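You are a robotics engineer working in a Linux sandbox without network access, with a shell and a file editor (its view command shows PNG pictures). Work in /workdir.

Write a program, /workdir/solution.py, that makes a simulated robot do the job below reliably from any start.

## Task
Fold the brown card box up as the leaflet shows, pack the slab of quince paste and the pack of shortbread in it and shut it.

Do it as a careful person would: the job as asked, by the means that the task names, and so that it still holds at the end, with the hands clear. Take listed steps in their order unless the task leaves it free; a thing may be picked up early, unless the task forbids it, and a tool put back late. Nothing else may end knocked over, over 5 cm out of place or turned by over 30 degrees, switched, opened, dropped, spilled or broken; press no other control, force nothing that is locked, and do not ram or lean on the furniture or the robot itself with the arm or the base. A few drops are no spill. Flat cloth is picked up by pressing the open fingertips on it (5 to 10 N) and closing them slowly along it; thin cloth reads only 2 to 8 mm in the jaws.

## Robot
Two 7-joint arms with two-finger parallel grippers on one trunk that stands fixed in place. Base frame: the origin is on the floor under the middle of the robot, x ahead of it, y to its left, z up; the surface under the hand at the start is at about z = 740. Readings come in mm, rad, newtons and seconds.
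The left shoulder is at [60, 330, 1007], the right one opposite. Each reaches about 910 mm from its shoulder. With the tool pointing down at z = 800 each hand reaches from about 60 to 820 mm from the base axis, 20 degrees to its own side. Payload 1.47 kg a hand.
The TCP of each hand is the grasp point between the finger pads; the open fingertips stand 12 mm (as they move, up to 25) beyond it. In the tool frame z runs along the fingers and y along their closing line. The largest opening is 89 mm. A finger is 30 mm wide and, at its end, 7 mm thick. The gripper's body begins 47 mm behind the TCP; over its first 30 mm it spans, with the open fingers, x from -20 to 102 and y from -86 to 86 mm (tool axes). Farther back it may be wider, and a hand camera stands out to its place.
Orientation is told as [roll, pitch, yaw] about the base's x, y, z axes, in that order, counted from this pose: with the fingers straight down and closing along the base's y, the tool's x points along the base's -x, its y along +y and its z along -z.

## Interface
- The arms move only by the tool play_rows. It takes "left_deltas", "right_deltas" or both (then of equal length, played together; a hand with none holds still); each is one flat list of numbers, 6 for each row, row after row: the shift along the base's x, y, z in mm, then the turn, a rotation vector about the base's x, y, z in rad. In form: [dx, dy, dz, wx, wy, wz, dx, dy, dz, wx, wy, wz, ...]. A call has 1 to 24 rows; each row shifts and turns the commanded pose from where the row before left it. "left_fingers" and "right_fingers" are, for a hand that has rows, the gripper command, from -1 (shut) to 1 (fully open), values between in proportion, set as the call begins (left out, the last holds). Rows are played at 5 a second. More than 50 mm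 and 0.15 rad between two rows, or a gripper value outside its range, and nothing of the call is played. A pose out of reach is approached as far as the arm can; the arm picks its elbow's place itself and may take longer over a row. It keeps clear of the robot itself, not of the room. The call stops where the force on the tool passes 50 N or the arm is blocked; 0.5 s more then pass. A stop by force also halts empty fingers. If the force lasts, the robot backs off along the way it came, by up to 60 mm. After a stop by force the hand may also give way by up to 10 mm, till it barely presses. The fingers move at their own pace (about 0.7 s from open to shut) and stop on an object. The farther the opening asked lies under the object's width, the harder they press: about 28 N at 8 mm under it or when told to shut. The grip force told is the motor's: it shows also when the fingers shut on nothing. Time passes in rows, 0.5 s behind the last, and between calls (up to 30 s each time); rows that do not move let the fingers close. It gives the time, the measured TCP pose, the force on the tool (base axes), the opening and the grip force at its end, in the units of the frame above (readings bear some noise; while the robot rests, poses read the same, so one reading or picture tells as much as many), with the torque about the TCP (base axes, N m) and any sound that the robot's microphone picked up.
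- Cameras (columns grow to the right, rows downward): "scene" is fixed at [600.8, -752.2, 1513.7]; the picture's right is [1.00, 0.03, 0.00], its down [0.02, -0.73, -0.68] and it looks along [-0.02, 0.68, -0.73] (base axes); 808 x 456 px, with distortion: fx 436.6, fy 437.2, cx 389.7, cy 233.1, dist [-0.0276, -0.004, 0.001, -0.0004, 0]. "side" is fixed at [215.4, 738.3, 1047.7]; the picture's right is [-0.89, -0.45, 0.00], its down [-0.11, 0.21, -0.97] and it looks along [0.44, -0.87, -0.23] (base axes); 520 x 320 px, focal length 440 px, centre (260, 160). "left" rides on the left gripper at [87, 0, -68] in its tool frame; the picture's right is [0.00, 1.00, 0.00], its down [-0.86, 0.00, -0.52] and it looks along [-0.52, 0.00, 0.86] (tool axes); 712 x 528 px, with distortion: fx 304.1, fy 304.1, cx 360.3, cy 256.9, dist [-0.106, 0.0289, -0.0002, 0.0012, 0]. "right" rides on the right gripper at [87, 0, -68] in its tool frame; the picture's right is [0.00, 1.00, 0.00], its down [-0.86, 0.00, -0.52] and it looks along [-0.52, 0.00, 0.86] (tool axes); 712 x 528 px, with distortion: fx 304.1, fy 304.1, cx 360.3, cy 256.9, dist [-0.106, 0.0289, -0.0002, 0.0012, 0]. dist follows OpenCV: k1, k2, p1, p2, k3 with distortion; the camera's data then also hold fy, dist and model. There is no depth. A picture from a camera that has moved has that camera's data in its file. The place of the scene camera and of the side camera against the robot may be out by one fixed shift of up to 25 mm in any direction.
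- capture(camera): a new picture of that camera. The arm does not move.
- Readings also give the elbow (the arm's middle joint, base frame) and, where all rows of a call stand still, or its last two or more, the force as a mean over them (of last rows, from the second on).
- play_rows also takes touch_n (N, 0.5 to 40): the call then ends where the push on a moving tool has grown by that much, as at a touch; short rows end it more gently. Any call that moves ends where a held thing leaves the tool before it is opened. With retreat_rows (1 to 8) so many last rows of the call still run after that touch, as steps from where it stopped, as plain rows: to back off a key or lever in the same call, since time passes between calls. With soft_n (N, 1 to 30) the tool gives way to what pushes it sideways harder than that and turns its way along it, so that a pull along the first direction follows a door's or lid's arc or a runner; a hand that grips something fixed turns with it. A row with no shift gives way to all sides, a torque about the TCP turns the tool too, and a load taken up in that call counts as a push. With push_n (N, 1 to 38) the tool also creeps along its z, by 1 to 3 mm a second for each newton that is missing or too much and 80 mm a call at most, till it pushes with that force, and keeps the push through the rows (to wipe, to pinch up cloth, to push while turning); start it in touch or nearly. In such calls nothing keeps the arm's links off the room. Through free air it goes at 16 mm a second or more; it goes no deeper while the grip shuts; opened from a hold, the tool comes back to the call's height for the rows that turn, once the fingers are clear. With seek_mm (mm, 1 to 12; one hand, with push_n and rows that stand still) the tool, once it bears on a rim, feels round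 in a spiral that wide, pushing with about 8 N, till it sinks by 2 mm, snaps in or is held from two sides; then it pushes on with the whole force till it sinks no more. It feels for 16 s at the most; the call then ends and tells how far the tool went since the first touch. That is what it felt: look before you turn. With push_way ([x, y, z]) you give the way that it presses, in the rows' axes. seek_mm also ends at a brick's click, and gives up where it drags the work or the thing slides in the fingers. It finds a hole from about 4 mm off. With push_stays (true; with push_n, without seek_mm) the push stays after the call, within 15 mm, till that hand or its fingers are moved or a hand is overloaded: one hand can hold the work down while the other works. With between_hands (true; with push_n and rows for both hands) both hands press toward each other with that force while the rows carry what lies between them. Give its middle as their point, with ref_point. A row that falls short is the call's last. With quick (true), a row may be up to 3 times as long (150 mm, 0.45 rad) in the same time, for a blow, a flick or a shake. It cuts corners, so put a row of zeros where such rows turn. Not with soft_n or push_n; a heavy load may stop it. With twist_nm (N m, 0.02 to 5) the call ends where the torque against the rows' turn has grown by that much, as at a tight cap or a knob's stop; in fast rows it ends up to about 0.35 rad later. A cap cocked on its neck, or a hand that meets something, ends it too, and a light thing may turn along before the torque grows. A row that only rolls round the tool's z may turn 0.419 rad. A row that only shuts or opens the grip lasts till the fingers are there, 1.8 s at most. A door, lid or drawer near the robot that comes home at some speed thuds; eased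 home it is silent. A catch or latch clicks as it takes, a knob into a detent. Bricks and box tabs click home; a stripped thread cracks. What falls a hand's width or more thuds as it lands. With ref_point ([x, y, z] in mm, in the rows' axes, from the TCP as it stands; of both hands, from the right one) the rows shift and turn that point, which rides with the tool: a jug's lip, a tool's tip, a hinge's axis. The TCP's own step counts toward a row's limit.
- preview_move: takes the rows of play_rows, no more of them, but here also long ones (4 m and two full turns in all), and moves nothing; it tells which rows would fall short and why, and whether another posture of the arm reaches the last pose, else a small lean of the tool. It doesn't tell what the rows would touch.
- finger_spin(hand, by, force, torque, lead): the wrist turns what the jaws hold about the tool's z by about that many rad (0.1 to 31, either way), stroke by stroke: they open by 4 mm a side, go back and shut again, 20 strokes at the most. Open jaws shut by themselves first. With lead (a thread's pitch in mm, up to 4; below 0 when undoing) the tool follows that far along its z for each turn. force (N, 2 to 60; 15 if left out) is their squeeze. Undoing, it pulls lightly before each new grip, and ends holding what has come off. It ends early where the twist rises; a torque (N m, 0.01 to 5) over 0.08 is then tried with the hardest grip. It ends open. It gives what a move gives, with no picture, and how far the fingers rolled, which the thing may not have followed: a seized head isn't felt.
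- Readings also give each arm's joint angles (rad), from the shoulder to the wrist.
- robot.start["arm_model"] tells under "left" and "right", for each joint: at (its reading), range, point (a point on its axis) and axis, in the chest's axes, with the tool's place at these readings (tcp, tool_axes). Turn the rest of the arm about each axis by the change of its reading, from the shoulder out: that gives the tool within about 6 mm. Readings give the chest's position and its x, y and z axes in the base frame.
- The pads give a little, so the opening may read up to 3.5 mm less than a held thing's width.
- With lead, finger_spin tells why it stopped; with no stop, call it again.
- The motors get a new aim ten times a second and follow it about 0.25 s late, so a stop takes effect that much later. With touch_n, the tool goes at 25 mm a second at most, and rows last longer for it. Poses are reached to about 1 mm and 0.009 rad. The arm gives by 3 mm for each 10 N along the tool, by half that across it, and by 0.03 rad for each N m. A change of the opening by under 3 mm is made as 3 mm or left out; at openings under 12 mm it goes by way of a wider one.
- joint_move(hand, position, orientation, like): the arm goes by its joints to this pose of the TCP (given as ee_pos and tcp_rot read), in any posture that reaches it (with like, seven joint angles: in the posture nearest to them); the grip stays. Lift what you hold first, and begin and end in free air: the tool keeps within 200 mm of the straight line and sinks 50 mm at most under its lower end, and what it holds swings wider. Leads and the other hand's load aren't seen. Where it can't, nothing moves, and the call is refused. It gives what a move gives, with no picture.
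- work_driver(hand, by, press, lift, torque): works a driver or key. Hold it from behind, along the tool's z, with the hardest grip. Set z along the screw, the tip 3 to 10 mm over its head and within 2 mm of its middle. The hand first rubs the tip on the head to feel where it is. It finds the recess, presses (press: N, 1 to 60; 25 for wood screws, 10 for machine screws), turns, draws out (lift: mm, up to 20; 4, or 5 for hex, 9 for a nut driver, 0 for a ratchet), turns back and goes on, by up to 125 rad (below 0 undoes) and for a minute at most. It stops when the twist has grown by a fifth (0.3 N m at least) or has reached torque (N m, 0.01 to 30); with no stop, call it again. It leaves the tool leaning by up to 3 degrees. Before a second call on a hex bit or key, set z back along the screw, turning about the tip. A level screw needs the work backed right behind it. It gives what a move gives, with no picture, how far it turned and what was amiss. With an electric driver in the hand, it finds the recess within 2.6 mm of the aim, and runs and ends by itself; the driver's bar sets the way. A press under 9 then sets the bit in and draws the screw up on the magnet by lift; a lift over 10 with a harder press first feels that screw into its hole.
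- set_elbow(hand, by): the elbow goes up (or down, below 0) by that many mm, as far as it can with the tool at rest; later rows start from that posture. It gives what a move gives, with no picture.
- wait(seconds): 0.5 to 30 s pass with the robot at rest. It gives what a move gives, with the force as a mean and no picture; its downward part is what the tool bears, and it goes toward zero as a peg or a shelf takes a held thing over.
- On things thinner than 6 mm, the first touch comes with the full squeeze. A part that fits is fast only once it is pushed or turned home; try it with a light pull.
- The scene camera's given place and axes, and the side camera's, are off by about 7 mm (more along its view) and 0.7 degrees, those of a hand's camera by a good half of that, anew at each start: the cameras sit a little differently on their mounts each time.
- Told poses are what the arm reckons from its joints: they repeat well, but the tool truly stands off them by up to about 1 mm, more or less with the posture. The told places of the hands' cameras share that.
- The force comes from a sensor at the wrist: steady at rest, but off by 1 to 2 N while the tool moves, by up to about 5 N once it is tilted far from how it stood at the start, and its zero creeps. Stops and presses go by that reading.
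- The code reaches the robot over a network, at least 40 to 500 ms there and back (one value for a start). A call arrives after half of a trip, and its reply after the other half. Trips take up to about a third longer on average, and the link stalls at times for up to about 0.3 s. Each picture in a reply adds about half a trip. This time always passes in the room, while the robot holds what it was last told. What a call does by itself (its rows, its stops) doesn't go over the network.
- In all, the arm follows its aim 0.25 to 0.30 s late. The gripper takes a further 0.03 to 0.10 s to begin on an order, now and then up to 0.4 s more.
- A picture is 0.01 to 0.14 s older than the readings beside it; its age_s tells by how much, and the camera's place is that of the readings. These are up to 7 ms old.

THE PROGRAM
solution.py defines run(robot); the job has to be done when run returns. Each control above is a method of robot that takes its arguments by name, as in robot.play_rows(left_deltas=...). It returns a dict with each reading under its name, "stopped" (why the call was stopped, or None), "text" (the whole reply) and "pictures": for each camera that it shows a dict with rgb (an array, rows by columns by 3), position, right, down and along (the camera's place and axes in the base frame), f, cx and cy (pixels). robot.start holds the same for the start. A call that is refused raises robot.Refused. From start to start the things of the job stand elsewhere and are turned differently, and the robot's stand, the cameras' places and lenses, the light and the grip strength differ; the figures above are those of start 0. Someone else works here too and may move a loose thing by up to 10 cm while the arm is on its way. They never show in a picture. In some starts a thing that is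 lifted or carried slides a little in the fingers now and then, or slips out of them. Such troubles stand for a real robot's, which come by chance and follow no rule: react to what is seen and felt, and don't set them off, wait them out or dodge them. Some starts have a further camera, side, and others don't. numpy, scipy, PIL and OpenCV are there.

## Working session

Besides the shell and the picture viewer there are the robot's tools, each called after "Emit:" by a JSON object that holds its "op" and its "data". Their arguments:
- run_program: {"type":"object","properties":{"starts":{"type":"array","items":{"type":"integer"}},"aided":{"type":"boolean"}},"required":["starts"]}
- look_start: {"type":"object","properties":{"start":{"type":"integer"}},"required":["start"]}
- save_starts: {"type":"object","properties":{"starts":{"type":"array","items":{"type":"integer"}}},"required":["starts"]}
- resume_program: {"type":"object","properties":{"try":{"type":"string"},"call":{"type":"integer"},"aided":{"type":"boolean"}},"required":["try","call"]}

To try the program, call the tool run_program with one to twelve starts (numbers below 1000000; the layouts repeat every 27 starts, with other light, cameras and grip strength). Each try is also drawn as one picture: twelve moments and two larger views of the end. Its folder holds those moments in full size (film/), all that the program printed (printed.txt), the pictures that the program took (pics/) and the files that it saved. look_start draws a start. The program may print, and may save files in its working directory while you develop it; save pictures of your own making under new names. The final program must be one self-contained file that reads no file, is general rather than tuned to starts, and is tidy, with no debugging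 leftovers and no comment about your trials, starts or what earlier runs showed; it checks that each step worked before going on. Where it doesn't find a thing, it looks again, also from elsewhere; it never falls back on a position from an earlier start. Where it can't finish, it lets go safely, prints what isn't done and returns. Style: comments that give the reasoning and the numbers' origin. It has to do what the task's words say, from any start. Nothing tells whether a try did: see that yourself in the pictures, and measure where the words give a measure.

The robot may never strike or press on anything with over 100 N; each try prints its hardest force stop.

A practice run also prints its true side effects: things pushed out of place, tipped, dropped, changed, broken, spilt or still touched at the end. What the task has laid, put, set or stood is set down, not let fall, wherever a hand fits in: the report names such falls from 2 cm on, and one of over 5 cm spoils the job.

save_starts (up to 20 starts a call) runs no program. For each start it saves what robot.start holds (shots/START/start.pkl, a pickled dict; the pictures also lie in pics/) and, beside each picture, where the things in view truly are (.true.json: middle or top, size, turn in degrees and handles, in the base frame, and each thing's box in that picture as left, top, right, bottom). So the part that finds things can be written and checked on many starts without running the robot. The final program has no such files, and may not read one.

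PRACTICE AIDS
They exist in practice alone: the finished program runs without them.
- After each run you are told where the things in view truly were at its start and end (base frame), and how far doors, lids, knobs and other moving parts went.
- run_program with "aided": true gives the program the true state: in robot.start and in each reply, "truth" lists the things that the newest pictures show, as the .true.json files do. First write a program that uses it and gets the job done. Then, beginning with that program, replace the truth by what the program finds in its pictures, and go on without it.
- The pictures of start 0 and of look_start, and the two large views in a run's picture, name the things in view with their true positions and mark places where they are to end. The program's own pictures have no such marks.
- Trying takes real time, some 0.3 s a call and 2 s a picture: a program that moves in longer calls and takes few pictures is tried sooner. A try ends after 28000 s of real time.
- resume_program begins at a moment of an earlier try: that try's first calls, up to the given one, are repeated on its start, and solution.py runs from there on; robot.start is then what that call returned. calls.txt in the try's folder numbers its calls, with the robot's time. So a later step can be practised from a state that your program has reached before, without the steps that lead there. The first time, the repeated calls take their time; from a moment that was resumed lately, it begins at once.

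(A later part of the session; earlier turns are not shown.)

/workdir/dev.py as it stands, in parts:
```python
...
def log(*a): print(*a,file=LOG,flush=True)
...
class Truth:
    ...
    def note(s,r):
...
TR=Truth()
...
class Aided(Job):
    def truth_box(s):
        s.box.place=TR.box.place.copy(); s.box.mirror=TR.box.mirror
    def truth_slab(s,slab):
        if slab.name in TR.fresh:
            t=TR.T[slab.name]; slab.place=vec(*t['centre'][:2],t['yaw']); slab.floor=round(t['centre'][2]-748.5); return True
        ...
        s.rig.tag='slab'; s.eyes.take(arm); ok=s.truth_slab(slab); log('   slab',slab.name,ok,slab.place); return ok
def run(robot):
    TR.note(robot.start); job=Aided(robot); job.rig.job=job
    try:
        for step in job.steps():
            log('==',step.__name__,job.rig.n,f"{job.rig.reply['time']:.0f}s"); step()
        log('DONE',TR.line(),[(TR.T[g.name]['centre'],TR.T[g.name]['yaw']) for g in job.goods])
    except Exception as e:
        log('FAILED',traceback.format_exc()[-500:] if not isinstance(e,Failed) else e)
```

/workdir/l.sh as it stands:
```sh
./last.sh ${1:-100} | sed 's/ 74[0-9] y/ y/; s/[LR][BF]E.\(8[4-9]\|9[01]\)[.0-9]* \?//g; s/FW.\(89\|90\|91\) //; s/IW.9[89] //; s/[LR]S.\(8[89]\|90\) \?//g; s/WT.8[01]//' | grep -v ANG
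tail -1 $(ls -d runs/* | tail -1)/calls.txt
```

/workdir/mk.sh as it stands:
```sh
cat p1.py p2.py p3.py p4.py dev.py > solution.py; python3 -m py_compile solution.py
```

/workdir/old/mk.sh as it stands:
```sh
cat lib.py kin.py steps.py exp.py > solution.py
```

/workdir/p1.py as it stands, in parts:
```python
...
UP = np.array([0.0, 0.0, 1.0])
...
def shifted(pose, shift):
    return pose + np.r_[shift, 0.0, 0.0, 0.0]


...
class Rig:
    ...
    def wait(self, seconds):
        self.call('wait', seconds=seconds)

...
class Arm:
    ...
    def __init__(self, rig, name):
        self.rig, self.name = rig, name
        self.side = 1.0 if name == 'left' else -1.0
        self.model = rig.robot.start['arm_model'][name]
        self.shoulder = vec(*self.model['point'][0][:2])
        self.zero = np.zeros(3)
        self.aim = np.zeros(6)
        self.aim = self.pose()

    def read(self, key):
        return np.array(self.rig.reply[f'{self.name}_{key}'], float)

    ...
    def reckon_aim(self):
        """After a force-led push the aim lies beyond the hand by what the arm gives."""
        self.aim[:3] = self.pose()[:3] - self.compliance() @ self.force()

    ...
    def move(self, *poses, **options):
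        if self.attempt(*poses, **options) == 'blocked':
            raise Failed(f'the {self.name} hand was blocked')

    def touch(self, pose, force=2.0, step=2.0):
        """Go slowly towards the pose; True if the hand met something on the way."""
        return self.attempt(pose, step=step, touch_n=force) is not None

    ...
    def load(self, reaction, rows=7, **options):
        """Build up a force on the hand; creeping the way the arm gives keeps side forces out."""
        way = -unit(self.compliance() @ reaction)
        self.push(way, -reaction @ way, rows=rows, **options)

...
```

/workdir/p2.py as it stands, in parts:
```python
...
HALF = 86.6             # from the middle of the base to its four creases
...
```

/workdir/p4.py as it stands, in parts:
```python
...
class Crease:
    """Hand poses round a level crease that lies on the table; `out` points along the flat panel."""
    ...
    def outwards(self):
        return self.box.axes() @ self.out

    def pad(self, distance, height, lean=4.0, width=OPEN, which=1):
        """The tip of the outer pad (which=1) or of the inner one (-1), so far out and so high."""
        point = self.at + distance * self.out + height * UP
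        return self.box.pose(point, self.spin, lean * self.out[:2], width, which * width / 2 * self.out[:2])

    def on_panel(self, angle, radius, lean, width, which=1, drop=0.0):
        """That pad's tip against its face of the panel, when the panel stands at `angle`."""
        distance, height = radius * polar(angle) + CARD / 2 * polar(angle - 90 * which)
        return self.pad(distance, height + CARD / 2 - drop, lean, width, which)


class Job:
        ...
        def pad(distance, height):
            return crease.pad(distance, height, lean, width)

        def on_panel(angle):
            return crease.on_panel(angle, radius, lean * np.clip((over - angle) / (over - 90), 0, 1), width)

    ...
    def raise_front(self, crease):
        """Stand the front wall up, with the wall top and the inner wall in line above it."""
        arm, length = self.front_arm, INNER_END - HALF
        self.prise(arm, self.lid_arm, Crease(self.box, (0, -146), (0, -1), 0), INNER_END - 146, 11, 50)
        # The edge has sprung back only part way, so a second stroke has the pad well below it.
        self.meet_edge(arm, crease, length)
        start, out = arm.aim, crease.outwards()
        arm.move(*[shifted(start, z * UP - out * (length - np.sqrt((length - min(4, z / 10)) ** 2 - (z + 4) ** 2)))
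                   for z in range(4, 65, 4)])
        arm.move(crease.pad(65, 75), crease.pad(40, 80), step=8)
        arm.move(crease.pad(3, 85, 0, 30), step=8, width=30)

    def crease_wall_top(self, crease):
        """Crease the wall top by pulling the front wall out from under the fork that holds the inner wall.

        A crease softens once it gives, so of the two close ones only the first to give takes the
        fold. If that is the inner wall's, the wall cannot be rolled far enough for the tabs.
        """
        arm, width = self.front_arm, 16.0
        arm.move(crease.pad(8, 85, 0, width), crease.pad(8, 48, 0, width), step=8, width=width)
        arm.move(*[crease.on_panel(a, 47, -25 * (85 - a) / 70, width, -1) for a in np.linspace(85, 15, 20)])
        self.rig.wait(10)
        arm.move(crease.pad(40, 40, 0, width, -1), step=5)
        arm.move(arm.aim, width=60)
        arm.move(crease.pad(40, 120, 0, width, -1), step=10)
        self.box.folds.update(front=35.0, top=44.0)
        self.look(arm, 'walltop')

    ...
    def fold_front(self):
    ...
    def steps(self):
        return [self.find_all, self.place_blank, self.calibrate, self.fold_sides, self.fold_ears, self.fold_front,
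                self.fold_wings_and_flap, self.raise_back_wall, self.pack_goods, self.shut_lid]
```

```bash
cd /workdir && sed -n '/== fold_front/,$p' runs/042_start2/log.txt | cut -c1-200 | sed 's/S[nf].8[0-9] \?//g; s/E[nf][FB].8[0-9] \?//g'
```

```text
== fold_front 157 408s
158 hold:573 H(1 50 100) f(-0 -0 0) w0  | 509 -120 -0 t0 
   look prehold | 509 -120 -0 t0 
160 hold:575 H(-0 50 18) f(0 0 -0) w0  
161 hold:576 H(0 50 9) f(0 0 0) w0 TOUCH 
162 hold:578 H(0 50 9) f(2 -1 34) w0  
163 prise:600 Hf(2 -1 34) F(0 -162 81) f(-0 0 0) w89  
164 brace:587 H(0 49 9) f(-1 7 36) w0  | 509 -120 -0 t0 
   look preprise | 509 -120 -0 t0 
166 meet_edge:593 Hf(-1 8 36) F(0 -162 -4) f(-0 -0 -0) w89  
167 meet_edge:594 Hf(-1 7 35) F(0 -162 -9) f(0 -0 0) w89 TOUCH 
168 meet_edge:595 Hf(-1 7 36) F(0 -156 -10) f(0 -4 -0) w89  
169 prise:605 Hf(-1 7 36) F(0 -156 -10) f(0 -11 0) w89  
170 prise:607 Hf(-0 7 35) F(1 -138 33) f(0 -8 3) w89  | 509 -120 -0 t0 TO=30 IN=15 
171 prise:609 Hf(-1 7 36) F(1 -159 33) f(-0 -0 0) w89  | 509 -120 -0 t0 TO=9 
172 brace:587 H(0 50 9) f(0 1 35) w0  
   look prised | 509 -120 -0 t0 TO=9 
174 meet_edge:593 Hf(0 1 35) F(-0 -162 -4) f(0 0 0) w89  | 509 -120 -0 t0 TO=9 
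175 meet_edge:594 Hf(0 1 35) F(-0 -161 -9) f(0 0 0) w89 TOUCH 
176 meet_edge:595 Hf(0 1 35) F(-0 -155 -9) f(1 -2 0) w89  | 509 -120 -0 t0 TO=10 
177 raise_front:685 Hf(1 1 35) F(-0 -125 55) f(-0 -1 -1) w89  | 509 -120 -0 t0 FR=24 TO=24 IN=9 
178 raise_front:687 Hf(1 1 35) F(1 -83 71) f(-1 -3 1) w89  | 509 -120 -0 t0 FR=33 TO=52 IN=13 
179 raise_front:688 Hf(1 2 35) F(1 -76 84) f(1 -1 0) w30  | 509 -120 -0 t0 FR=51 TO=68 IN=9 
180 crease_wall_top:697 Hf(-0 2 35) F(0 -87 49) f(2 -1 3) w16  | 509 -120 -0 t0 FR=22 TO=118 IN=10 EnF=93 EfF=93 
181 crease_wall_top:698 Hf(-0 1 35) F(0 -139 20) f(-0 -0 2) w16  | 509 -120 -0 t0 FR=16 TO=86 IN=3 
182 crease_wall_top:699 Hf(0 2 35) Ff(1 0 2)  | 509 -120 -0 t0 FR=15 TO=86 IN=3 
183 crease_wall_top:700 Hf(0 1 35) F(-0 -135 40) f(1 0 0) w16  | 509 -120 -0 t0 FR=23 TO=61 
184 crease_wall_top:701 Hf(-0 1 35) F(-0 -135 40) f(0 0 0) w60  | 509 -120 -0 t0 FR=23 TO=60 
185 crease_wall_top:702 Hf(-0 1 35) F(-0 -134 120) f(1 -0 0) w60  
   look walltop | 509 -120 -0 t0 FR=23 TO=60 
187 tuck_inner_wall:714 Hf(-0 2 35) F(-0 -179 110) f(0 -0 0) w42  | 509 -121 -0 t0 FR=23 TO=60 
188 tuck_inner_wall:715 Hf(0 1 34) F(-0 -155 53) f(0 -1 0) w42  | 509 -121 -0 t0 FR=25 TO=68 
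189 tuck_inner_wall:716 Hf(-0 1 35) F(0 -78 65) f(-1 -5 5) w43  | 509 -121 -0 t0 FR=46 TO=107 IN=5 EnF=100 EfF=102 
190 tuck_inner_wall:717 Hf(0 1 35) F(1 -74 52) f(-0 -6 6) w45  | 509 -120 0 t0 FR=54 TO=106 IN=5 EnF=116 EfF=116 
191 tuck_inner_wall:718 Hf(-1 2 35) F(1 -70 14) f(0 -4 4) w47  | 509 -120 -0 t0 FR=58 TO=106 IN=5 EnF=131 EfF=131 
192 tuck_inner_wall:718 Hf(0 1 34) F(1 -70 13) f(-3 -5 14) w48  | 509 -120 -0 t0 FR=58 TO=106 IN=5 EnF=130 EfF=130 
193 tuck_inner_wall:720 Hf(0 1 34) F(1 -74 14) f(-3 -3 15) w43  | 509 -120 0 t0 FR=56 TO=106 IN=5 EnF=119 EfF=120 
194 tuck_inner_wall:720 Hf(0 1 34) F(2 -78 14) f(-3 -2 15) w43  | 509 -120 0 t0 FR=53 TO=106 IN=5 EnF=110 EfF=112 
195 tuck_inner_wall:720 Hf(0 1 34) F(1 -82 13) f(-2 -3 13) w43  | 509 -120 0 t0 FR=48 TO=108 IN=5 EnF=105 EfF=107 
196 tuck_inner_wall:720 Hf(0 1 34) F(1 -86 12) f(-1 -3 11) w42  | 509 -120 0 t0 FR=45 TO=110 IN=5 EnF=101 EfF=103 
197 tuck_inner_wall:720 Hf(0 2 35) F(1 -86 12) f(-1 -4 11) w42  | 509 -120 0 t0 FR=44 TO=110 IN=5 EnF=100 EfF=103 
198 tuck_inner_wall:721 Hf(0 2 35) F(1 -86 12) f(-1 -5 9) w42  
199 tuck_inner_wall:722 Hf(0 2 35) F(-0 -85 77) f(1 0 0) w32 LEFT | 509 -120 0 t0 FR=30 TO=62 
200 tuck_inner_wall:722 Hf(0 1 34) F(0 -84 101) f(1 -0 0) w30  
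   look tucked | 509 -120 0 t0 FR=30 TO=62 
202 press_tabs_home:728 Hf(-0 2 35) F(-0 -81 69) f(1 0 -0) w0  
203 press_tabs_home:730 Hf(0 1 35) F(-0 -82 50) f(-0 -0 0) w0  
204 press_tabs_home:733 Hf(-0 2 35) F(-14 -88 18) f(3 -0 2) w0  | 509 -120 0 t0 FR=23 TO=62 
205 press_tabs_home:733 Hf(-1 1 36) F(-16 -91 5) f(11 -0 14) w0  | 507 -121 -1 t0 FR=20 TO=59 
206 press_tabs_home:734 Hf(-1 2 36) F(-15 -91 66) f(-0 -0 0) w0  | 507 -121 -1 t0 FR=24 TO=58 
FAILED the tabs of the inner wall did not click into their slots
```

```bash
cd /workdir && ls runs | sed -n 22,32p | tr '\n' ' '; for r in 025 026 027 028; do echo "--- $r"; tail -n 22 runs/${r}_*/log.txt | cut -c1-190 | sed 's/ 74[0-9] y/ y/; s/[LR][BF]E.\(8[4-9]\|9[01]\)[.0-9]* \?//g'; done | tail -75
```

```text
024_start17 025_start17 026_start17 027_start17 028_start17 029_start17 030_start17 031_start17 032_start17 033_start17 034_start17 --- 025
1 brace l(-0 49 9) F(-1 6 37) w0  | 558 -123 y1 t0 LS=81 RS=81
4 table lF(-0 5 36) r(-1 -161 -9) F(-0 -0 -0) w89 TOUCH 
5 edge lF(-1 6 37) r(0 -156 -10) F(-0 -3 1) w89  
6 push lF(-1 6 37) r(0 -156 -10) F(1 -11 0) w89  
7 lift lF(-1 6 36) r(1 -138 33) F(-1 -7 3) w89  | 558 -123 y1 t0 IW=15 LS=81 RS=81 WT=32
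8 free lF(-1 6 36) r(0 -157 33) F(-1 -0 0) w89  | 558 -123 y1 t0 LS=81 RS=81 WT=10
9 brace l(-0 49 9) F(0 3 36) w0  
11 table lF(0 3 36) r(-0 -162 -9) F(-1 1 2) w89 TOUCH 
12 edge lF(0 3 36) r(1 -155 -9) F(0 -4 0) w89  | 558 -123 y1 t0 LS=81 RS=81 WT=11
13 lift2 lF(0 3 36) r(0 -123 54) F(-1 -2 -0) w89  | 558 -123 y1 t0 FW=23 IW=10 LS=81 RS=81 WT=27
14 raise lF(0 3 36) r(1 -83 71) F(-0 -3 2) w89  | 558 -123 y1 t0 FW=46 IW=12 LS=81 RS=81 WT=32
15 raise lF(0 2 36) r(0 -75 84) F(0 -1 -0) w30  | 558 -123 y1 t0 FW=80 IW=5 LS=81 RS=81 WT=20
16 fork lF(-0 3 36) r(-0 -88 48) F(0 -3 2) w17  | 558 -123 y1 t0 FW=82 IW=2 LS=81 RS=80 WT=14
17 bend lF(0 3 36) r(0 -123 41) F(-0 1 2) w17  | 558 -123 y1 t0 FW=53 IW=9 LS=82 RS=80 WT=27
18 bend lF(1 2 35) r(1 -140 21) F(1 -1 5) w16  | 558 -123 y1 t0 FW=18 IW=13 LS=82 RS=80 WT=75
19 wait 10  | 558 -123 y1 t0 FW=17 IW=11 LS=82 RS=80 WT=77
   ANG  [558.0, -123.0, 741.0] 1.0 0 {'left back ear': 88.8, 'right back ear': 87.9, 'left side': 81.5, 'right side': 80.5, 'left front ear': 84.9, 'right front ear': 85.3, 'inner wall': 11.
21 back lF(-1 3 37) r(-0 -134 41) F(0 -0 0) w16  | 558 -123 y1 t0 FW=35 IW=3 LS=82 RS=80 WT=44
22 open lF(0 2 36) r(-0 -135 40) F(-0 -0 -0) w60  
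23 out lF(1 2 35) r(0 -135 120) F(-0 0 -0) w60  
--- 026
1 | 558 -123 y1 t0 FW=35 IW=3 LS=82 RS=80 WT=44
2 behind lF(-0 2 36) r(-0 -155 55) F(-2 -1 1) w42  | 558 -123 y1 t0 FW=40 IW=3 LS=82 RS=80 WT=44
3 up lF(0 2 35) r(0 -75 64) F(-0 -2 2) w42  | 558 -123 y1 t0 FW=86 IW=6 LS=82 RFE=94 RS=81 WT=58
4 over lF(-0 2 35) r(0 -68 53) F(-2 -0 6) w42  | 558 -123 y1 t0 FW=91 IW=33 LFE=98 LS=83 RFE=101 RS=83 WT=54
5 down lF(-1 2 35) r(1 -68 37) F(-0 -1 5) w42  | 558 -123 y1 t0 FW=91 IW=57 LFE=94 LS=86 RFE=94 RS=86 WT=66
6 down lF(-1 3 36) r(1 -68 24) F(0 -1 3) w42  | 558 -123 y1 t0 FW=90 IW=60 LFE=93 LS=88 RFE=93 RS=88 WT=74
7 close lF(-1 2 36) r(1 -74 23) F(1 -0 3) w31  | 558 -124 y1 t0 FW=89 IW=65 LS=88 RS=88 WT=82
8 close lF(-1 2 36) r(1 -79 23) F(1 -0 2) w22  | 558 -124 y1 t0 FW=89 IW=71 LS=89 RS=89 WT=89
9 close lF(-1 2 36) r(1 -80 23) F(2 1 2) w19  | 558 -124 y1 t0 FW=89 IW=75 LS=89 RS=89 WT=88
10 close lF(-1 2 36) r(1 -81 24) F(1 3 3) w17  | 558 -124 y1 t0 FW=89 IW=85 LS=89 RS=89 WT=82
11 open lF(-1 2 36) r(-1 -80 23) F(-1 2 0) w30  | 558 -124 y1 t0 FW=88 IW=76 LS=89 RS=89 WT=79
12 out lF(-1 2 35) r(1 -85 90) F(0 -0 -0) w30  | 558 -124 y1 t0 FW=51 IW=44 LS=87 RS=83 WT=49
   ANG  [558.0, -124.0, 741.0] 1.0 0 {'back wall': 0.5, 'left back ear': 88.7, 'right back ear': 87.8, 'inner wall': 44.4, 'left side': 87.1, 'wall top': 49.3, 'right side': 82.7, 'front wal
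--- 027
1 down lF(-1.1 2.0 35.3) r(0.5 -67.4 7.2) F(0.7 -0.7 2.6) w43  | 558 -124 y1 t0 FW=89.2 IW=57.5 LS=88.6 RS=88.5 WT=83.1
2 close lF(-1.4 2.2 35.8) r(-0.3 -73.5 6.3) F(-0.3 -1.6 0.1) w32  | 558 -124 y1 t0 FW=88.6 IW=72.7 LS=88.6 RS=88.6 WT=82.7
4.1
3 close lF(-1.5 2.3 35.9) r(0.0 -77.7 5.7) F(-1.9 -1.8 0.1) w23  | 558 -124 y1 t0 FW=88.8 IW=91.3 LS=88.5 RS=88.1 WT=73.8
3.4
4 close lF(-1.4 2.4 35.7) r(0.6 -80.8 7.8) F(-0.5 -1.4 0.0) w17  | 558 -124 y1 t0 FW=89.2 IW=98.0 LS=88.4 RS=88.2 WT=73.3
2.6
5 close lF(-1.2 2.2 35.7) r(0.7 -82.8 7.7) F(-0.2 2.0 0.8) w13  | 558 -124 y1 t0 FW=89.7 IW=106.6 LS=88.4 RS=88.2 WT=69.7
6.8
6 close lF(-1.1 2.0 35.6) r(0.4 -84.6 7.6) F(-0.6 -2.7 0.6) w9  | 558 -124 y1 t0 FW=89.9 IW=108.9 LS=88.4 RS=88.4 WT=71.3
22.6
7 up lF(-1.5 2.3 36.0) r(0.3 -84.6 7.6) F(2.6 -2.3 -4.5) w9  | 558 -124 y1 t0 FW=89.9 IW=108.9 LS=88.4 RS=88.4 WT=71.2
8 open lF(-1.0 1.9 35.6) r(0.0 -84.6 7.5) F(0.1 -0.3 -0.2) w30  | 558 -124 y1 t0 FW=89.8 IW=107.5 LS=88.4 RS=88.4 WT=71.3
9 out lF(0.2 0.9 34.6) r(-0.3 -82.4 91.9) F(-0.1 -0.2 0.0) w30  
   ANG  [558.0, -124.0, 741.0] 1.0 0 {'inner wall': 107.5, 'wall top': 71.3, 'front wall': 89.8, 'back wall': 0.5, 'left back ear': 88.7, 'right front ear': 89.6, 'right back ear': 87.8, 'le
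--- 028
1 | 558 -124 y1 t0 FW=89.8 IW=107.5 LS=88.4 RS=88.4 WT=71.3
2 touch lF(0.0 1.0 34.7) r(-0.7 -81.3 58.9) F(-0.0 -0.2 0.0) w0 TOUCH | 558 -124 y1 t0 FW=89.8 IW=107.1 LS=88.4 RS=88.4 WT=71.8
3 press lF(0.2 0.9 34.7) r(0.0 -80.9 58.2) F(-0.4 -0.5 6.1) w0  | 558 -124 y1 t0 FW=89.8 IW=104.4 LS=88.6 RS=88.6 WT=74.6
{'stopped': None, 'time': 372.1}
4 press lF(0.4 0.9 34.6) r(-0.2 -81.1 57.9) F(1.6 -0.3 11.3) w0 heard: click, click  | 558 -124 y1 t0 FW=89.6 IW=98.7 LS=88.7 RS=88.7 WT=80.5
{'stopped': None, 'time': 374.5, 'heard': 'click, click'}
5 press lF(0.5 0.5 34.2) r(-0.2 -81.1 57.8) F(1.7 0.5 18.5) w0  
{'stopped': None, 'time': 376.8}
6 free lF(0.0 0.9 34.8) r(-0.6 -81.3 117.0) F(-0.3 0.0 -0.3) w0  
   ANG  [558.0, -124.0, 741.0] 1.0 0 {'wall top': 80.5, 'back wall': 0.5, 'left back ear': 88.7, 'right back ear': 87.8, 'inner wall': 98.7, 'front wall': 89.6, 'right front ear': 89.6, 'lef
```

```bash
cd /workdir && python - <<'E'
import pickle,numpy as np
st=pickle.load(open('shots/0/start.pkl','rb'))
am={k:{kk:np.round(np.array(vv),4).tolist() for kk,vv in v.items()} for k,v in st['arm_model'].items()}
s=open('dev.py').read()
s=s.replace("def run(robot):\n    TR.note(robot.start); job=Aided(robot); job.rig.job=job\n    try:\n        for step in job.steps():",
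"ARM_MODEL="+repr(am)+"""
EXP=None
def run(robot):
    resumed=robot.start['time']>1
    if resumed:
        robot.start.setdefault('arm_model',ARM_MODEL); TR.box.mirror=MIRROR; TR.first=False
    TR.note(robot.start); job=Aided(robot); job.rig.job=job
    if resumed:
        arms=job.rig.left,job.rig.right; job.front_arm,job.lid_arm=arms[::-1] if MIRROR>0 else arms
        job.truth_box(); job.box.folds.update(TR.box.folds); job.edge=job.box.place[0]-108
        for g in job.goods: job.truth_slab(g)
        for a in arms: a.reckon_aim()
    try:
        for step in (EXP(job) if resumed else job.steps()):""")
open('dev.py','w').write(s)
E
echo 'cat p1.py p2.py p3.py p4.py dev.py exp.py > solution.py; python3 -m py_compile solution.py' > mk.sh
cat > exp.py <<'E'

MIRROR=-1
def EXP(s):
    def t():
        arm=s.front_arm; crease=Crease(s.box,(0,-HALF),(0,-1),0); width=42
        arm.move(crease.pad(2, 44, 8, width), crease.pad(2, 36, 0, width), crease.pad(2, 16, 0, width), step=2, swing=2.3)
        for width in (30, 22, 16, 10, 0):
            arm.move(*[crease.pad(2, 16, 0, max(width, 10))] * 4, width=width)
        for z in (13,10,7,4): arm.move(crease.pad(2, z, 0, 10),step=1)
        arm.move(*[crease.pad(2, 8, 0, 10)] * 4, width=30)
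        arm.move(crease.pad(2, 100, 0, 10))
    return [t]
E
sh mk.sh; sed -n 171,173p runs/042_start18/calls.txt | cut -c1-150
cat > l.sh <<'E'
tail -n ${1:-60} ${2:-$(ls -d runs/* | tail -1)}/log.txt | cut -c1-230 | sed 's/S[nf].\(8[0-9]\|90\) \?//g; s/E[nf][FB].\(8[0-9]\|9[012]\) \?//g; s/FR.\(89\|90\) TO.8[01] IN.9[89] \?/T /; s/-0\([ )]\)/0\1/g; s/ t0 / /'
E
```

```text
171 418.1 s play_rows
172 423.6 s play_rows
173 424.8 s play_rowsTraceback (most recent call last):
    return bound(*args, **kwds)
numpy._core._exceptions._UFuncOutputCastingError: Cannot cast ufunc 'multiply' output from dtype('float64') to dtype('bool') with casting rule 'same_kind'

During handling of the above exception, another exception occurred:

Traceback (most recent call last):
  File "<stdin>", line 3, in <module>
numpy._core._exceptions._UFuncOutputCastingError: Cannot cast ufunc 'multiply' output from dtype('float64') to dtype('bool') with casting rule 'same_kind'
```

Emit:
{"op": "resume_program", "data": {"try": "042_start18", "call": 171, "aided": true}}

```text
start 18: the program ran to its end; ended at 545 s after 67 calls; force stops 0; side effects: treat box is still touched; treat box left back ear is still touched; picture: runs/043_start18/film.png
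truly, at the start (base frame, mm): brown card box middle [611.0, -92.0, 741.0], turned 138.0 degrees; slab of quince paste middle [564.0, -538.0, 748.0], turned -29.0 degrees; brown card box inside top [610.0, -93.0, 743.0], turned 138.0 degrees; pack of shortbread middle [567.0, 227.0, 748.0], turned 66.0 degrees; brown card box right front ear middle [603.0, 68.0, 741.0], turned to -0.0 degrees (shut 90.0, open 0.0); brown card box inner wall middle [730.0, 38.0, 741.0], turned to -0.0 degrees (shut 90.0, open 0.0); brown card box wall top middle [709.0, 15.0, 741.0], turned to -0.0 degrees (shut 90.0, open 0.0); brown card box right side middle [527.0, -15.0, 741.0], turned to 0.0 degrees (shut 90.0, open 0.0); brown card box front wall middle [688.0, -8.0, 741.0], turned to -0.0 degrees (shut 90.0, open 0.0); brown card box right back ear middle [451.0, -99.0, 741.0], turned to 0.0 degrees (shut 90.0, open 0.0); brown card box left front ear middle [771.0, -86.0, 741.0], turned to -0.0 degrees (shut 90.0, open 0.0); brown card box back wall middle [534.0, -177.0, 741.0], turned to -0.0 degrees (shut 90.0, open 0.0); brown card box left side middle [696.0, -169.0, 741.0], turned to -0.0 degrees (shut 90.0, open 0.0)
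truly, at the end (base frame, mm): brown card box middle [482.0, 124.0, 741.0], turned -159.0 degrees; slab of quince paste middle [564.0, -538.0, 748.0], turned -29.0 degrees; brown card box inside top [483.0, 123.0, 743.0], turned -159.0 degrees; pack of shortbread middle [699.0, 360.0, 748.0], turned 66.0 degrees; brown card box back wall middle [523.0, 17.0, 742.0], turned to 0.3 degrees (shut 90.0, open 0.0); brown card box right back ear middle [455.0, 23.0, 773.0], turned to 86.9 degrees (shut 90.0, open 0.0); brown card box left back ear middle [575.0, 58.0, 772.0], turned to 67.4 degrees (shut 90.0, open 0.0); brown card box left side middle [566.0, 156.0, 769.0], turned to 82.3 degrees (shut 90.0, open 0.0); brown card box left front ear middle [509.0, 226.0, 773.0], turned to 85.3 degrees (shut 90.0, open 0.0); brown card box right side middle [398.0, 92.0, 769.0], turned to 82.0 degrees (shut 90.0, open 0.0); brown card box inner wall middle [436.0, 246.0, 814.0], turned to 0.5 degrees (shut 90.0, open 0.0); brown card box wall top middle [437.0, 242.0, 784.0], turned to 34.9 degrees (shut 90.0, open 0.0); brown card box front wall middle [444.0, 223.0, 761.0], turned to 45.6 degrees (shut 90.0, open 0.0); brown card box lid middle [561.0, -84.0, 742.0], turned to -0.4 degrees (shut 90.0, open 0.0); brown card box right front ear middle [394.0, 183.0, 773.0], turned to 84.7 degrees (shut 90.0, open 0.0); brown card box left lid wing middle [659.0, -51.0, 742.0], turned to 0.1 degrees (shut 90.0, open 0.0)
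truly, parts that move: brown card box right front ear turns from 90 (shut) to 0 (open) degrees: -0 at the start, -5.8 to 142.9 on the way, 84.7 at the end; brown card box inner wall turns from 90 (shut) to 0 (open) degrees: -0 at the start, -0 to 16 on the way, 0.5 at the end; brown card box wall top turns from 90 (shut) to 0 (open) degrees: -0 at the start, -0.1 to 77.4 on the way, 34.9 at the end; brown card box right side turns from 90 (shut) to 0 (open) degrees: 0 at the start, 0 to 137.5 on the way, 82 at the end; brown card box front wall turns from 90 (shut) to 0 (open) degrees: -0 at the start, -0 to 90.8 on the way, 45.6 at the end; brown card box right back ear turns from 90 (shut) to 0 (open) degrees: 0 at the start, -5.8 to 149.2 on the way, 86.9 at the end; brown card box left front ear turns from 90 (shut) to 0 (open) degrees: -0 at the start, -3.9 to 143.8 on the way, 85.3 at the end; brown card box back wall turns from 90 (shut) to 0 (open) degrees: -0 at the start, -1.6 to 2.2 on the way, 0.3 at the end
```

```bash
cd /workdir && sh l.sh
```

```text
10 place_blank:545 F(-75 -224 -1) f(1 1 3) w42 H(-66 340 -1) f(1 -1 2) w43  | 511 116 1 FR=46 TO=44 IN=3 
11 place_blank:549 F(16 -146 370) f(0 0 0) w42 H(15 353 370) f(0 0 0) w43  | 511 116 1 FR=46 TO=44 IN=3 
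   survey 406.0 511 116 1 -1.0 [ 564. -538.  -29.] [699. 360.  66.]
== calibrate 13 442s
14 park:563 F(-20 -310 200) f(0 0 0) w42  | 511 116 1 FR=46 TO=44 IN=3 
15 calibrate:559 H(0 90 150) f(0 0 0) w89  | 511 116 1 FR=46 TO?44 IN=3 
   look calib | 511 116 1 FR=46 TO?44 IN=3 
17 calibrate:559 H(-10 150 200) f(0 0 0) w89  | 511 116 1 FR=46 TO=44 IN=3 
   look calib | 511 116 1 FR=46 TO=44 IN=3 
19 calibrate:559 H(-1 150 121) f(-1 0 0) w89  | 511 116 1 FR?46 TO=44 IN=3 
   look calib | 511 116 1 FR?46 TO=44 IN=3 
21 park:563 H(-20 450 200) f(0 0 0) w89  | 511 116 1 FR=46 TO=44 IN=3 
22 calibrate:559 F(0 -20 119) f(0 0 0) w89  | 511 116 1 FR=46 TO=44 IN=3 
   look calib | 511 116 1 FR=46 TO=44 IN=3 
24 calibrate:559 F(-10 -31 200) f(0 0 0) w89  
   look calib | 511 116 1 FR=46 TO=44 IN=3 
26 calibrate:559 F(1 -30 130) f(0 0 0) w89  
   look calib | 511 116 1 FR=46 TO=44 IN=3 
== fold_sides 27 471s
28 park:563 F(-21 -310 199) f(0 0 0) w89  | 511 116 1 FR=46 TO=44 IN=3 
29 hold:573 H(1 44 98) f(0 1 1) w40  | 511 116 1 FR=46 TO=44 IN=3 
   look prehold | 511 116 1 FR=46 TO=44 IN=3 
31 hold:575 H(-1 45 17) f(0 0 0) w40  
32 hold:576 H(0 45 9) f(0 0 0) w40 TOUCH 
33 hold:578 H(-2 45 8) f(-2 0 36) w43  | 511 116 1 FR=46 TO=44 IN=3 
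34 prise:600 F(103 -45 80) f(0 0 0) w89 Hf(-2 0 35)  
35 brace:587 H(-1 45 8) f(-6 0 36) w43  
   look preprise | 511 116 1 FR=46 TO=44 IN=3 
37 meet_edge:593 F(104 -45 -4) f(0 0 1) w89 Hf(-5 0 36)  
38 meet_edge:594 F(103 -45 -9) f(0 0 1) w89 Hf(-5 0 35) TOUCH 
39 meet_edge:595 F(100 -46 -10) f(0 0 1) w89 Hf(-5 0 36)  
40 prise:605 F(93 -44 -11) f(3 -1 8) w89 Hf(-4 0 35)  
41 prise:607 F(40 -44 19) f(1 0 0) w89 Hf(-6 -4 35)  | 504 121 5 FR=46 TO=40 
42 prise:609 F(61 -44 34) f(0 0 1) w89 Hf(-6 -4 35)  
43 prise:614 F(102 -45 80) f(0 0 -1) w89 Hf(-6 -4 35)  
   look preprise | 504 121 5 FR=46 TO=40 
45 meet_edge:593 F(104 -45 -4) f(0 0 0) w89 Hf(-6 -4 36)  
46 meet_edge:594 F(103 -45 -9) f(0 0 0) w89 Hf(-6 -4 35) TOUCH 
47 meet_edge:595 F(99 -45 -9) f(0 0 0) w89 Hf(-6 -4 35)  
48 prise:605 F(92 -44 -10) f(4 -1 6) w89 Hf(-5 -4 35)  
49 prise:607 F(42 -47 19) f(0 0 0) w89 Hf(-7 -6 36)  | 496 124 10 FR=46 TO=36 EfB=77
50 prise:609 F(62 -46 34) f(0 0 -1) w89 Hf(-7 -7 36)  
51 prise:614 F(103 -46 80) f(0 0 0) w89 Hf(-6 -7 35)  
   look preprise | 496 124 10 FR=46 TO=36 EfB=77
53 meet_edge:593 F(103 -44 -4) f(0 0 0) w89 Hf(-6 -7 36)  | 496 123 10 FR=46 TO=36 EfB=77
54 meet_edge:594 F(103 -45 -9) f(0 0 0) w89 Hf(-6 -6 35) TOUCH 
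55 meet_edge:595 F(99 -45 -9) f(0 0 0) w89 Hf(-6 -6 36)  
56 prise:605 F(92 -46 -11) f(4 0 6) w89 Hf(-6 -6 36)  
57 prise:607 F(39 -54 19) f(0 0 0) w89 Hf(-7 -7 37)  | 488 125 16 FR=46 TO=35 EfB=70
58 prise:609 F(59 -51 34) f(0 0 0) w89 Hf(-7 -7 36)  
59 prise:614 F(103 -46 81) f(0 0 0) w89 Hf(-7 -7 37)  | 488 124 16 FR=46 TO=35 EfB=71
   look preprise | 489 124 16 FR=46 TO=35 EfB=71
61 meet_edge:593 F(103 -45 -5) f(0 0 0) w89 Hf(-6 -7 36)  
62 meet_edge:594 F(104 -45 -10) f(0 0 1) w89 Hf(-6 -7 36) TOUCH 
63 meet_edge:595 F(100 -45 -10) f(0 0 1) w89 Hf(-6 -7 36)  
64 prise:605 F(92 -46 -11) f(4 1 7) w89 Hf(-6 -7 36)  
65 prise:607 F(38 -60 19) f(0 1 -1) w89 Hf(-7 -7 37)  | 482 124 21 FR=46 TO=35 EfB=67
66 prise:609 F(57 -55 34) f(0 0 0) w89 Hf(-7 -7 37)  
67 prise:614 F(103 -45 80) f(0 0 0) w89 Hf(-7 -7 37)  
FAILED a panel slipped off the pad each time
```

```bash
cd /workdir && python - <<'E'
import pickle,numpy as np
st=pickle.load(open('shots/0/start.pkl','rb'))
am={k:{kk:np.round(np.array(v[kk],float),4).tolist() for kk in('at','point','axis','tcp')} for k,v in st['arm_model'].items()}
s=open('dev.py').read()
old="def run(robot):\n    TR.note(robot.start); job=Aided(robot); job.rig.job=job\n    try:\n        for step in job.steps():"
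assert old in s
s=s.replace(old,
"ARM_MODEL="+repr(am)+"""
EXP=None
def run(robot):
    resumed=robot.start['time']>1
    if resumed:
        robot.start.setdefault('arm_model',ARM_MODEL); TR.box.mirror=MIRROR; TR.first=False
    TR.note(robot.start); job=Aided(robot); job.rig.job=job
    if resumed:
        arms=job.rig.left,job.rig.right; job.front_arm,job.lid_arm=arms[::-1] if MIRROR>0 else arms
        job.truth_box(); job.box.folds.update(TR.box.folds); job.edge=job.box.place[0]-108
        for g in job.goods: job.truth_slab(g)
        for a in arms: a.reckon_aim()
    try:
        for step in (EXP(job) if resumed else job.steps()):""")
open('dev.py','w').write(s)
E
sh mk.sh && echo ok
```

```text
ok
```

Emit:
{"op": "resume_program", "data": {"try": "042_start18", "call": 171, "aided": true}}

```text
start 18: the program ran to its end; ended at 439 s after 12 calls; force stops 0; side effects: treat box is still touched; picture: runs/044_start18/film.png
truly, at the start (base frame, mm): brown card box middle [611.0, -92.0, 741.0], turned 138.0 degrees; slab of quince paste middle [564.0, -538.0, 748.0], turned -29.0 degrees; brown card box inside top [610.0, -93.0, 743.0], turned 138.0 degrees; pack of shortbread middle [567.0, 227.0, 748.0], turned 66.0 degrees; brown card box right front ear middle [603.0, 68.0, 741.0], turned to -0.0 degrees (shut 90.0, open 0.0); brown card box inner wall middle [730.0, 38.0, 741.0], turned to -0.0 degrees (shut 90.0, open 0.0); brown card box wall top middle [709.0, 15.0, 741.0], turned to -0.0 degrees (shut 90.0, open 0.0); brown card box right side middle [527.0, -15.0, 741.0], turned to 0.0 degrees (shut 90.0, open 0.0); brown card box front wall middle [688.0, -8.0, 741.0], turned to -0.0 degrees (shut 90.0, open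 0.0); brown card box right back ear middle [451.0, -99.0, 741.0], turned to 0.0 degrees (shut 90.0, open 0.0); brown card box left front ear middle [771.0, -86.0, 741.0], turned to -0.0 degrees (shut 90.0, open 0.0); brown card box back wall middle [534.0, -177.0, 741.0], turned to -0.0 degrees (shut 90.0, open 0.0); brown card box left side middle [696.0, -169.0, 741.0], turned to -0.0 degrees (shut 90.0, open 0.0)
truly, at the end (base frame, mm): brown card box middle [510.0, 117.0, 741.0], turned -180.0 degrees; slab of quince paste middle [564.0, -538.0, 748.0], turned -29.0 degrees; pack of shortbread middle [699.0, 360.0, 748.0], turned 66.0 degrees; brown card box back wall middle [510.0, 3.0, 742.0], turned to 0.5 degrees (shut 90.0, open 0.0); brown card box right back ear middle [452.0, 32.0, 769.0], turned to 87.0 degrees (shut 90.0, open 0.0); brown card box left back ear middle [568.0, 33.0, 770.0], turned to 87.8 degrees (shut 90.0, open 0.0); brown card box wall top middle [509.0, 201.0, 797.0], turned to 79.5 degrees (shut 90.0, open 0.0); brown card box inner wall middle [509.0, 197.0, 771.0], turned to 99.7 degrees (shut 90.0, open 0.0); brown card box front wall middle [509.0, 204.0, 769.0], turned to 89.6 degrees (shut 90.0, open 0.0); brown card box right side middle [422.0, 117.0, 769.0], turned to 88.8 degrees (shut 90.0, open 0.0); brown card box left side middle [597.0, 117.0, 769.0], turned to 88.8 degrees (shut 90.0, open 0.0); brown card box left front ear middle [567.0, 201.0, 770.0], turned to 89.6 degrees (shut 90.0, open 0.0); brown card box right front ear middle [451.0, 200.0, 770.0], turned to 89.6 degrees (shut 90.0, open 0.0); brown card box lid middle [510.0, -106.0, 742.0], turned to -0.6 degrees (shut 90.0, open 0.0); brown card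 box right lid wing middle [407.0, -110.0, 742.0], turned to 0.2 degrees (shut 90.0, open 0.0); brown card box left lid wing middle [614.0, -109.0, 742.0], turned to 0.1 degrees (shut 90.0, open 0.0)
truly, parts that move: brown card box right front ear turns from 90 (shut) to 0 (open) degrees: -0 at the start, -0 to 103.8 on the way, 89.6 at the end; brown card box inner wall turns from 90 (shut) to 0 (open) degrees: -0 at the start, -0 to 108.1 on the way, 99.7 at the end; brown card box wall top turns from 90 (shut) to 0 (open) degrees: -0 at the start, -0 to 97.9 on the way, 79.5 at the end; brown card box right side turns from 90 (shut) to 0 (open) degrees: 0 at the start, 0 to 90.3 on the way, 88.8 at the end; brown card box front wall turns from 90 (shut) to 0 (open) degrees: -0 at the start, -0 to 90.8 on the way, 89.6 at the end; brown card box right back ear turns from 90 (shut) to 0 (open) degrees: 0 at the start, 0 to 87 on the way, 87 at the end; brown card box left front ear turns from 90 (shut) to 0 (open) degrees: -0 at the start, -0 to 106.2 on the way, 89.6 at the end; brown card box back wall turns from 90 (shut) to 0 (open) degrees: -0 at the start, -0 to 0.5 on the way, 0.5 at the end
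```

```bash
cd /workdir && sh l.sh
```

```text
== t 0 418s
1 F(2 -68 17) f(1 1 3) w42 Hf(0 2 35)  | 509 117 0 FR=90 TO=98 IN=40 
2 F(2 -73 17) f(2 3 1) w30 Hf(-1 2 35)  | 509 117 0 FR=90 TO=98 IN=53 
3 F(2 -77 17) f(3 3 1) w24 Hf(-1 2 34)  | 509 117 0 FR=89 TO=97 IN=62 
4 F(1 -78 17) f(2 5 2) w22 Hf(-1 2 34)  | 509 117 0 FR=89 TO=94 IN=68 
5 F(2 -80 18) f(2 6 3) w18 Hf(0 2 34)  | 509 117 0 FR=89 TO=80 IN=88 
6 F(2 -84 18) f(0 1 5) w9 Hf(0 2 34)  | 509 117 0 FR=90 TO=72 IN=108 
7 F(2 -84 18) f(-3 -1 13) w9 Hf(0 2 34)  | 509 117 0 FR=90 TO=73 IN=108 
8 F(2 -84 18) f(-6 -2 20) w9 Hf(0 1 35)  | 509 117 0 FR=90 TO=73 IN=107 
9 F(2 -84 18) f(-9 -3 26) w10 Hf(0 2 35)  | 509 117 0 FR=90 TO=74 IN=106 
10 F(2 -84 18) f(-11 -5 33) w10 Hf(1 1 34)  | 509 117 0 FR=90 TO=79 IN=102 
11 F(2 -84 9) f(1 0 0) w30 Hf(0 2 36) heard: click, click  | 510 117 0 FR=90 TO=80 IN=100 
12 F(1 -84 101) f(1 1 0) w30 Hf(0 2 36)  
DONE | 510 117 0 FR=90 TO=80 IN=100 [([564.0, -538.0, 748.0], -29.0), ([699.0, 360.0, 748.0], 66.0)]
```

```bash
cd /workdir && python - <<'E'
s=open('p4.py').read()
a=s.index("        # The edge has sprung back only part way"); b=s.index("    def crease_wall_top")
s=s[:a]+'''        # The edge has sprung back only part way. A leaning finger now wedges under it and slides in to
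        # the front wall itself: a push farther out may fold the wall top's crease instead.
        width = 30.0

        def at(angle, radius):
            return crease.on_panel(angle, radius, np.clip(75 - angle, 0, 42), width)

        arm.move(crease.pad(length + 12, 40, 20), crease.pad(length + 8, 30, 42, width), step=12, width=width)
        arm.move(crease.pad(length + 8, 10, 42, width), step=8)
        arm.touch(crease.pad(length + 8, 0, 42, width))
        arm.move(shifted(arm.aim, UP - 6 * crease.outwards()),
                 *[at(angle, length - 5 - angle / 3) for angle in range(4, 29, 2)], at(30, 50), step=5)
        arm.move(*[at(angle, 49) for angle in range(35, 101, 5)])
        self.rig.wait(3)

'''+s[b:]
s=s.replace("""        arm.move(crease.pad(8, 85, 0, width), crease.pad(8, 48, 0, width), step=8, width=width)
""","""        arm.move(crease.pad(8, 48, 0, 30), step=5)
        arm.move(crease.pad(8, 48, 0, width), crease.pad(8, 48, 0, width), step=3, width=width)
""")
a=s.index("        arm.move(crease.pad(2, 44, 8, width)"); b=s.index("        arm.move(crease.pad(2, 100, 0, 10))")
s=s[:a]+'''        arm.move(crease.pad(2, 44, 8, width), crease.pad(2, 36, 0, width), crease.pad(2, 18, 0, width), step=2, swing=2.3)
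        for width in (30, 22, 16, 10, 0):
            arm.move(*[crease.pad(2, 18, 0, max(width, 10))] * 4, width=width)
        # Pushed down as the grip eases, the pads slip and draw the inner wall's tabs into their slots.
        arm.load(30 * UP)
        arm.move(*[arm.aim] * 4, width=30)
'''+s[b:]
open('p4.py','w').write(s)
E
cat > exp.py <<'E'

MIRROR=1
def EXP(s):
    def t():
        s.prise=lambda *a:None
        s.hold=lambda *a,**k:None
        s.fold_front()
    return [t]
E
sh mk.sh && echo ok
```

```text
ok
```

Emit:
{"op": "resume_program", "data": {"try": "042_start2", "call": 173, "aided": true}}

```text
start 2: the program ran to its end; ended at 527 s after 35 calls; force stops 0; side effects: treat box is still touched; treat box left back ear is still touched; picture: runs/045_start2/film.png
truly, at the start (base frame, mm): brown card box middle [645.0, 9.0, 741.0], turned 34.0 degrees; slab of quince paste middle [696.0, -336.0, 748.0], turned -7.0 degrees; brown card box inside top [644.0, 10.0, 743.0], turned 34.0 degrees; pack of shortbread middle [682.0, 365.0, 748.0], turned 0.0 degrees
truly, at the end (base frame, mm): brown card box middle [509.0, -121.0, 741.0], turned 0.0 degrees; slab of quince paste middle [517.0, -442.0, 748.0], turned -7.0 degrees; brown card box inside top [509.0, -119.0, 743.0], turned 0.0 degrees; pack of shortbread middle [682.0, 365.0, 748.0], turned 0.0 degrees; brown card box back wall middle [509.0, -7.0, 742.0], turned to 0.5 degrees (shut 90.0, open 0.0); brown card box left back ear middle [448.0, -36.0, 772.0], turned to 87.1 degrees (shut 90.0, open 0.0); brown card box right back ear middle [571.0, -36.0, 773.0], turned to 87.5 degrees (shut 90.0, open 0.0); brown card box inner wall middle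 [509.0, -217.0, 804.0], turned to 43.1 degrees (shut 90.0, open 0.0); brown card box wall top middle [509.0, -241.0, 787.0], turned to 56.4 degrees (shut 90.0, open 0.0); brown card box left side middle [419.0, -121.0, 769.0], turned to 82.9 degrees (shut 90.0, open 0.0); brown card box right side middle [600.0, -121.0, 769.0], turned to 81.3 degrees (shut 90.0, open 0.0); brown card box front wall middle [509.0, -225.0, 763.0], turned to 50.5 degrees (shut 90.0, open 0.0); brown card box left front ear middle [448.0, -207.0, 772.0], turned to 84.5 degrees (shut 90.0, open 0.0); brown card box right front ear middle [571.0, -206.0, 773.0], turned to 86.0 degrees (shut 90.0, open 0.0); brown card box lid middle [509.0, 102.0, 742.0], turned to -0.6 degrees (shut 90.0, open 0.0); brown card box left lid wing middle [405.0, 105.0, 742.0], turned to 0.2 degrees (shut 90.0, open 0.0)
truly, parts that move: brown card box lid flap turns from 90 (shut) to 0 (open) degrees: -0 at the start, -0 to 0.2 on the way, 0.2 at the end; brown card box lid turns from 90 (shut) to 0 (open) degrees: 0 at the start, -0.6 to 1.2 on the way, -0.6 at the end; brown card box left lid wing turns from 90 (shut) to 0 (open) degrees: 0 at the start, 0 to 0.2 on the way, 0.2 at the end; brown card box right lid wing turns from 90 (shut) to 0 (open) degrees: 0 at the start, 0 to 0.2 on the way, 0.1 at the end; brown card box back wall turns from 90 (shut) to 0 (open) degrees: -0 at the start, -1.6 to 2.5 on the way, 0.5 at the end; brown card box right back ear turns from 90 (shut) to 0 (open) degrees: 0 at the start, -3.2 to 148.8 on the way, 87.5 at the end; brown card box left back ear turns from 90 (shut) to 0 (open) degrees: 0 at the start, -7.8 to 149.6 on the way, 87.1 at the end; brown card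 box left front ear turns from 90 (shut) to 0 (open) degrees: -0 at the start, -7.9 to 144.3 on the way, 84.5 at the end
```

```bash
cd /workdir && sh l.sh
```

```text
== t 0 439s
1 raise_front:689 Hf(0 2 36) F(-1 -197 41) f(0 0 0) w30  | 509 -120 0 TO=9 
2 raise_front:690 Hf(0 2 35) F(1 -197 20) f(0 0 0) w30  
3 raise_front:691 Hf(0 1 35) F(-1 -197 14) f(0 0 1) w30 TOUCH 
4 raise_front:692 Hf(0 2 35) F(1 -131 39) f(0 -4 -1) w30  | 509 -120 0 FR=26 TO=18 IN=4 
5 raise_front:692 Hf(0 2 35) F(1 -121 35) f(0 -4 0) w30  | 509 -120 0 FR=30 TO=16 
6 raise_front:694 Hf(0 1 35) F(0 -70 49) f(-2 -9 1) w31  | 509 -120 0 FR=93 TO=11 EnF=114 Sf=79 EfF=108 
7 raise_front:695 Hf(0 2 35) Ff(-1 -9 1)  | 509 -120 0 FR=93 TO=11 EnF=117 Sf=79 EfF=109 
8 crease_wall_top:704 Hf(0 2 35) F(0 -80 47) f(1 -1 0) w30  | 509 -120 0 FR=82 TO=11 Sf=79 
9 crease_wall_top:705 Hf(0 2 36) F(0 -88 48) f(-1 -1 0) w16  
10 crease_wall_top:706 Hf(1 2 35) F(1 -139 21) f(-2 -1 5) w16  | 509 -120 0 FR=17 TO=77 IN=12 Sf=79 
11 crease_wall_top:707 Hf(0 2 35) Ff(-1 -1 4)  | 509 -120 0 FR=17 TO=79 IN=10 Sf=79 
12 crease_wall_top:708 Hf(0 2 35) F(0 -135 41) f(0 0 0) w16  | 509 -120 0 FR=34 TO=45 Sf=79 
13 crease_wall_top:709 Hf(-1 3 36) F(0 -135 40) f(0 0 0) w60  | 509 -120 0 FR=34 TO=45 Sf=79 
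14 crease_wall_top:710 Hf(-1 3 36) F(0 -133 119) f(0 0 0) w60  
   look walltop | 509 -120 0 FR=34 TO=45 Sf=79 
16 tuck_inner_wall:722 Hf(0 2 36) F(0 -179 110) f(0 0 0) w42  
17 tuck_inner_wall:723 Hf(1 1 35) F(0 -155 54) f(0 0 0) w42  | 509 -120 0 FR=40 TO=45 Sf=79 
18 tuck_inner_wall:724 Hf(0 1 35) F(0 -76 64) f(0 -2 1) w42  | 509 -120 0 FR=86 TO=58 IN=3 EnF=93 Sf=79 EfF=96 
19 tuck_inner_wall:725 Hf(0 2 35) F(0 -70 53) f(-2 1 8) w43  | 509 -120 0 FR=91 TO=70 IN=14 EnF=104 EfF=108 
20 tuck_inner_wall:726 Hf(1 1 34) F(1 -69 20) f(0 0 6) w44  | 509 -120 0 FR=90 TO=98 IN=46 
21 tuck_inner_wall:728 Hf(0 2 35) F(0 -74 19) f(1 1 0) w29 LEFT | 509 -120 0 FR=90 TO=97 IN=54 
22 tuck_inner_wall:728 Hf(0 2 35) F(0 -74 19) f(-2 -1 3) w29  
23 tuck_inner_wall:728 Hf(0 2 35) F(0 -77 19) f(0 2 2) w23  | 509 -120 0 FR=90 TO=97 IN=62 
24 tuck_inner_wall:728 Hf(0 2 35) F(0 -78 19) f(2 5 1) w22  | 509 -120 0 FR=89 TO=95 IN=66 
25 tuck_inner_wall:728 Hf(0 2 35) F(0 -79 19) f(-1 7 3) w21  | 509 -121 0 FR=89 TO=90 IN=72 
26 tuck_inner_wall:728 Hf(0 1 35) F(0 -79 19) f(-1 6 4) w20  | 509 -121 0 FR=89 TO=90 IN=74 
27 tuck_inner_wall:730 Hf(1 0 34) F(0 -79 19) f(1 6 28) w20  | 509 -121 0 FR=89 TO=88 IN=75 
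28 tuck_inner_wall:731 Hf(0 1 35) F(0 -79 19) f(0 2 0) w30  | 509 -121 0 FR=88 TO=85 IN=70 
29 tuck_inner_wall:732 Hf(1 1 35) F(0 -84 101) f(0 0 0) w30  | 509 -121 0 FR=50 TO=56 IN=43 
   look tucked | 509 -121 0 FR=50 TO=56 IN=43 
31 press_tabs_home:738 Hf(0 1 35) F(0 -81 70) f(0 0 0) w0  | 509 -121 0 FR=51 TO=61 IN=45 
32 press_tabs_home:740 Hf(0 1 35) F(0 -81 66) f(0 0 0) w0 TOUCH | 509 -121 0 FR=51 TO=63 IN=47 
33 press_tabs_home:743 Hf(0 1 34) F(0 -80 64) f(0 1 12) w0  | 509 -121 0 FR=52 TO=63 IN=48 
34 press_tabs_home:743 Hf(0 1 34) F(0 -80 63) f(2 2 18) w0  | 509 -121 0 FR=52 TO=61 IN=51 
35 press_tabs_home:744 Hf(0 1 35) F(0 -80 123) f(0 0 0) w0  | 509 -121 0 FR=50 TO=56 IN=43 
FAILED the tabs of the inner wall did not click into their slots
```

```bash
cd /workdir && python - <<'E'
s=open('p4.py').read()
a=s.index("        arm.move(crease.pad(2, 44, 8, width)"); b=s.index("        # Pushed down as the grip eases")
s=s[:a]+'''        arm.move(crease.pad(2, 44, 8, width), crease.pad(2, 36, 0, width), crease.pad(2, 6, 0, width), step=2, swing=2.3)
        # The tabs scrape over the base; the fingers rise as they shut, which lifts the inner wall a little.
        for width, height in ((30, 6), (22, 8), (16, 10), (10, 12), (0, 13)):
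            arm.move(*[crease.pad(2, height, 0, max(width, 10))] * 4, width=width)
'''+s[b:]
open('p4.py','w').write(s)
E
cat > exp.py <<'E'

MIRROR=1
def EXP(s):
    def t():
        s.raise_front=s.crease_wall_top=s.hold=lambda *a,**k:None
        s.fold_front()
    return [t]+s.steps()[6:]
E
sh mk.sh && echo ok; sed -n '186,190p' runs/045_start2/calls.txt
```

```text
ok
186 481.6 s play_rows
187 484.2 s play_rows
188 484.5 s capture
189 486.6 s play_rows
190 489.4 s play_rows
```

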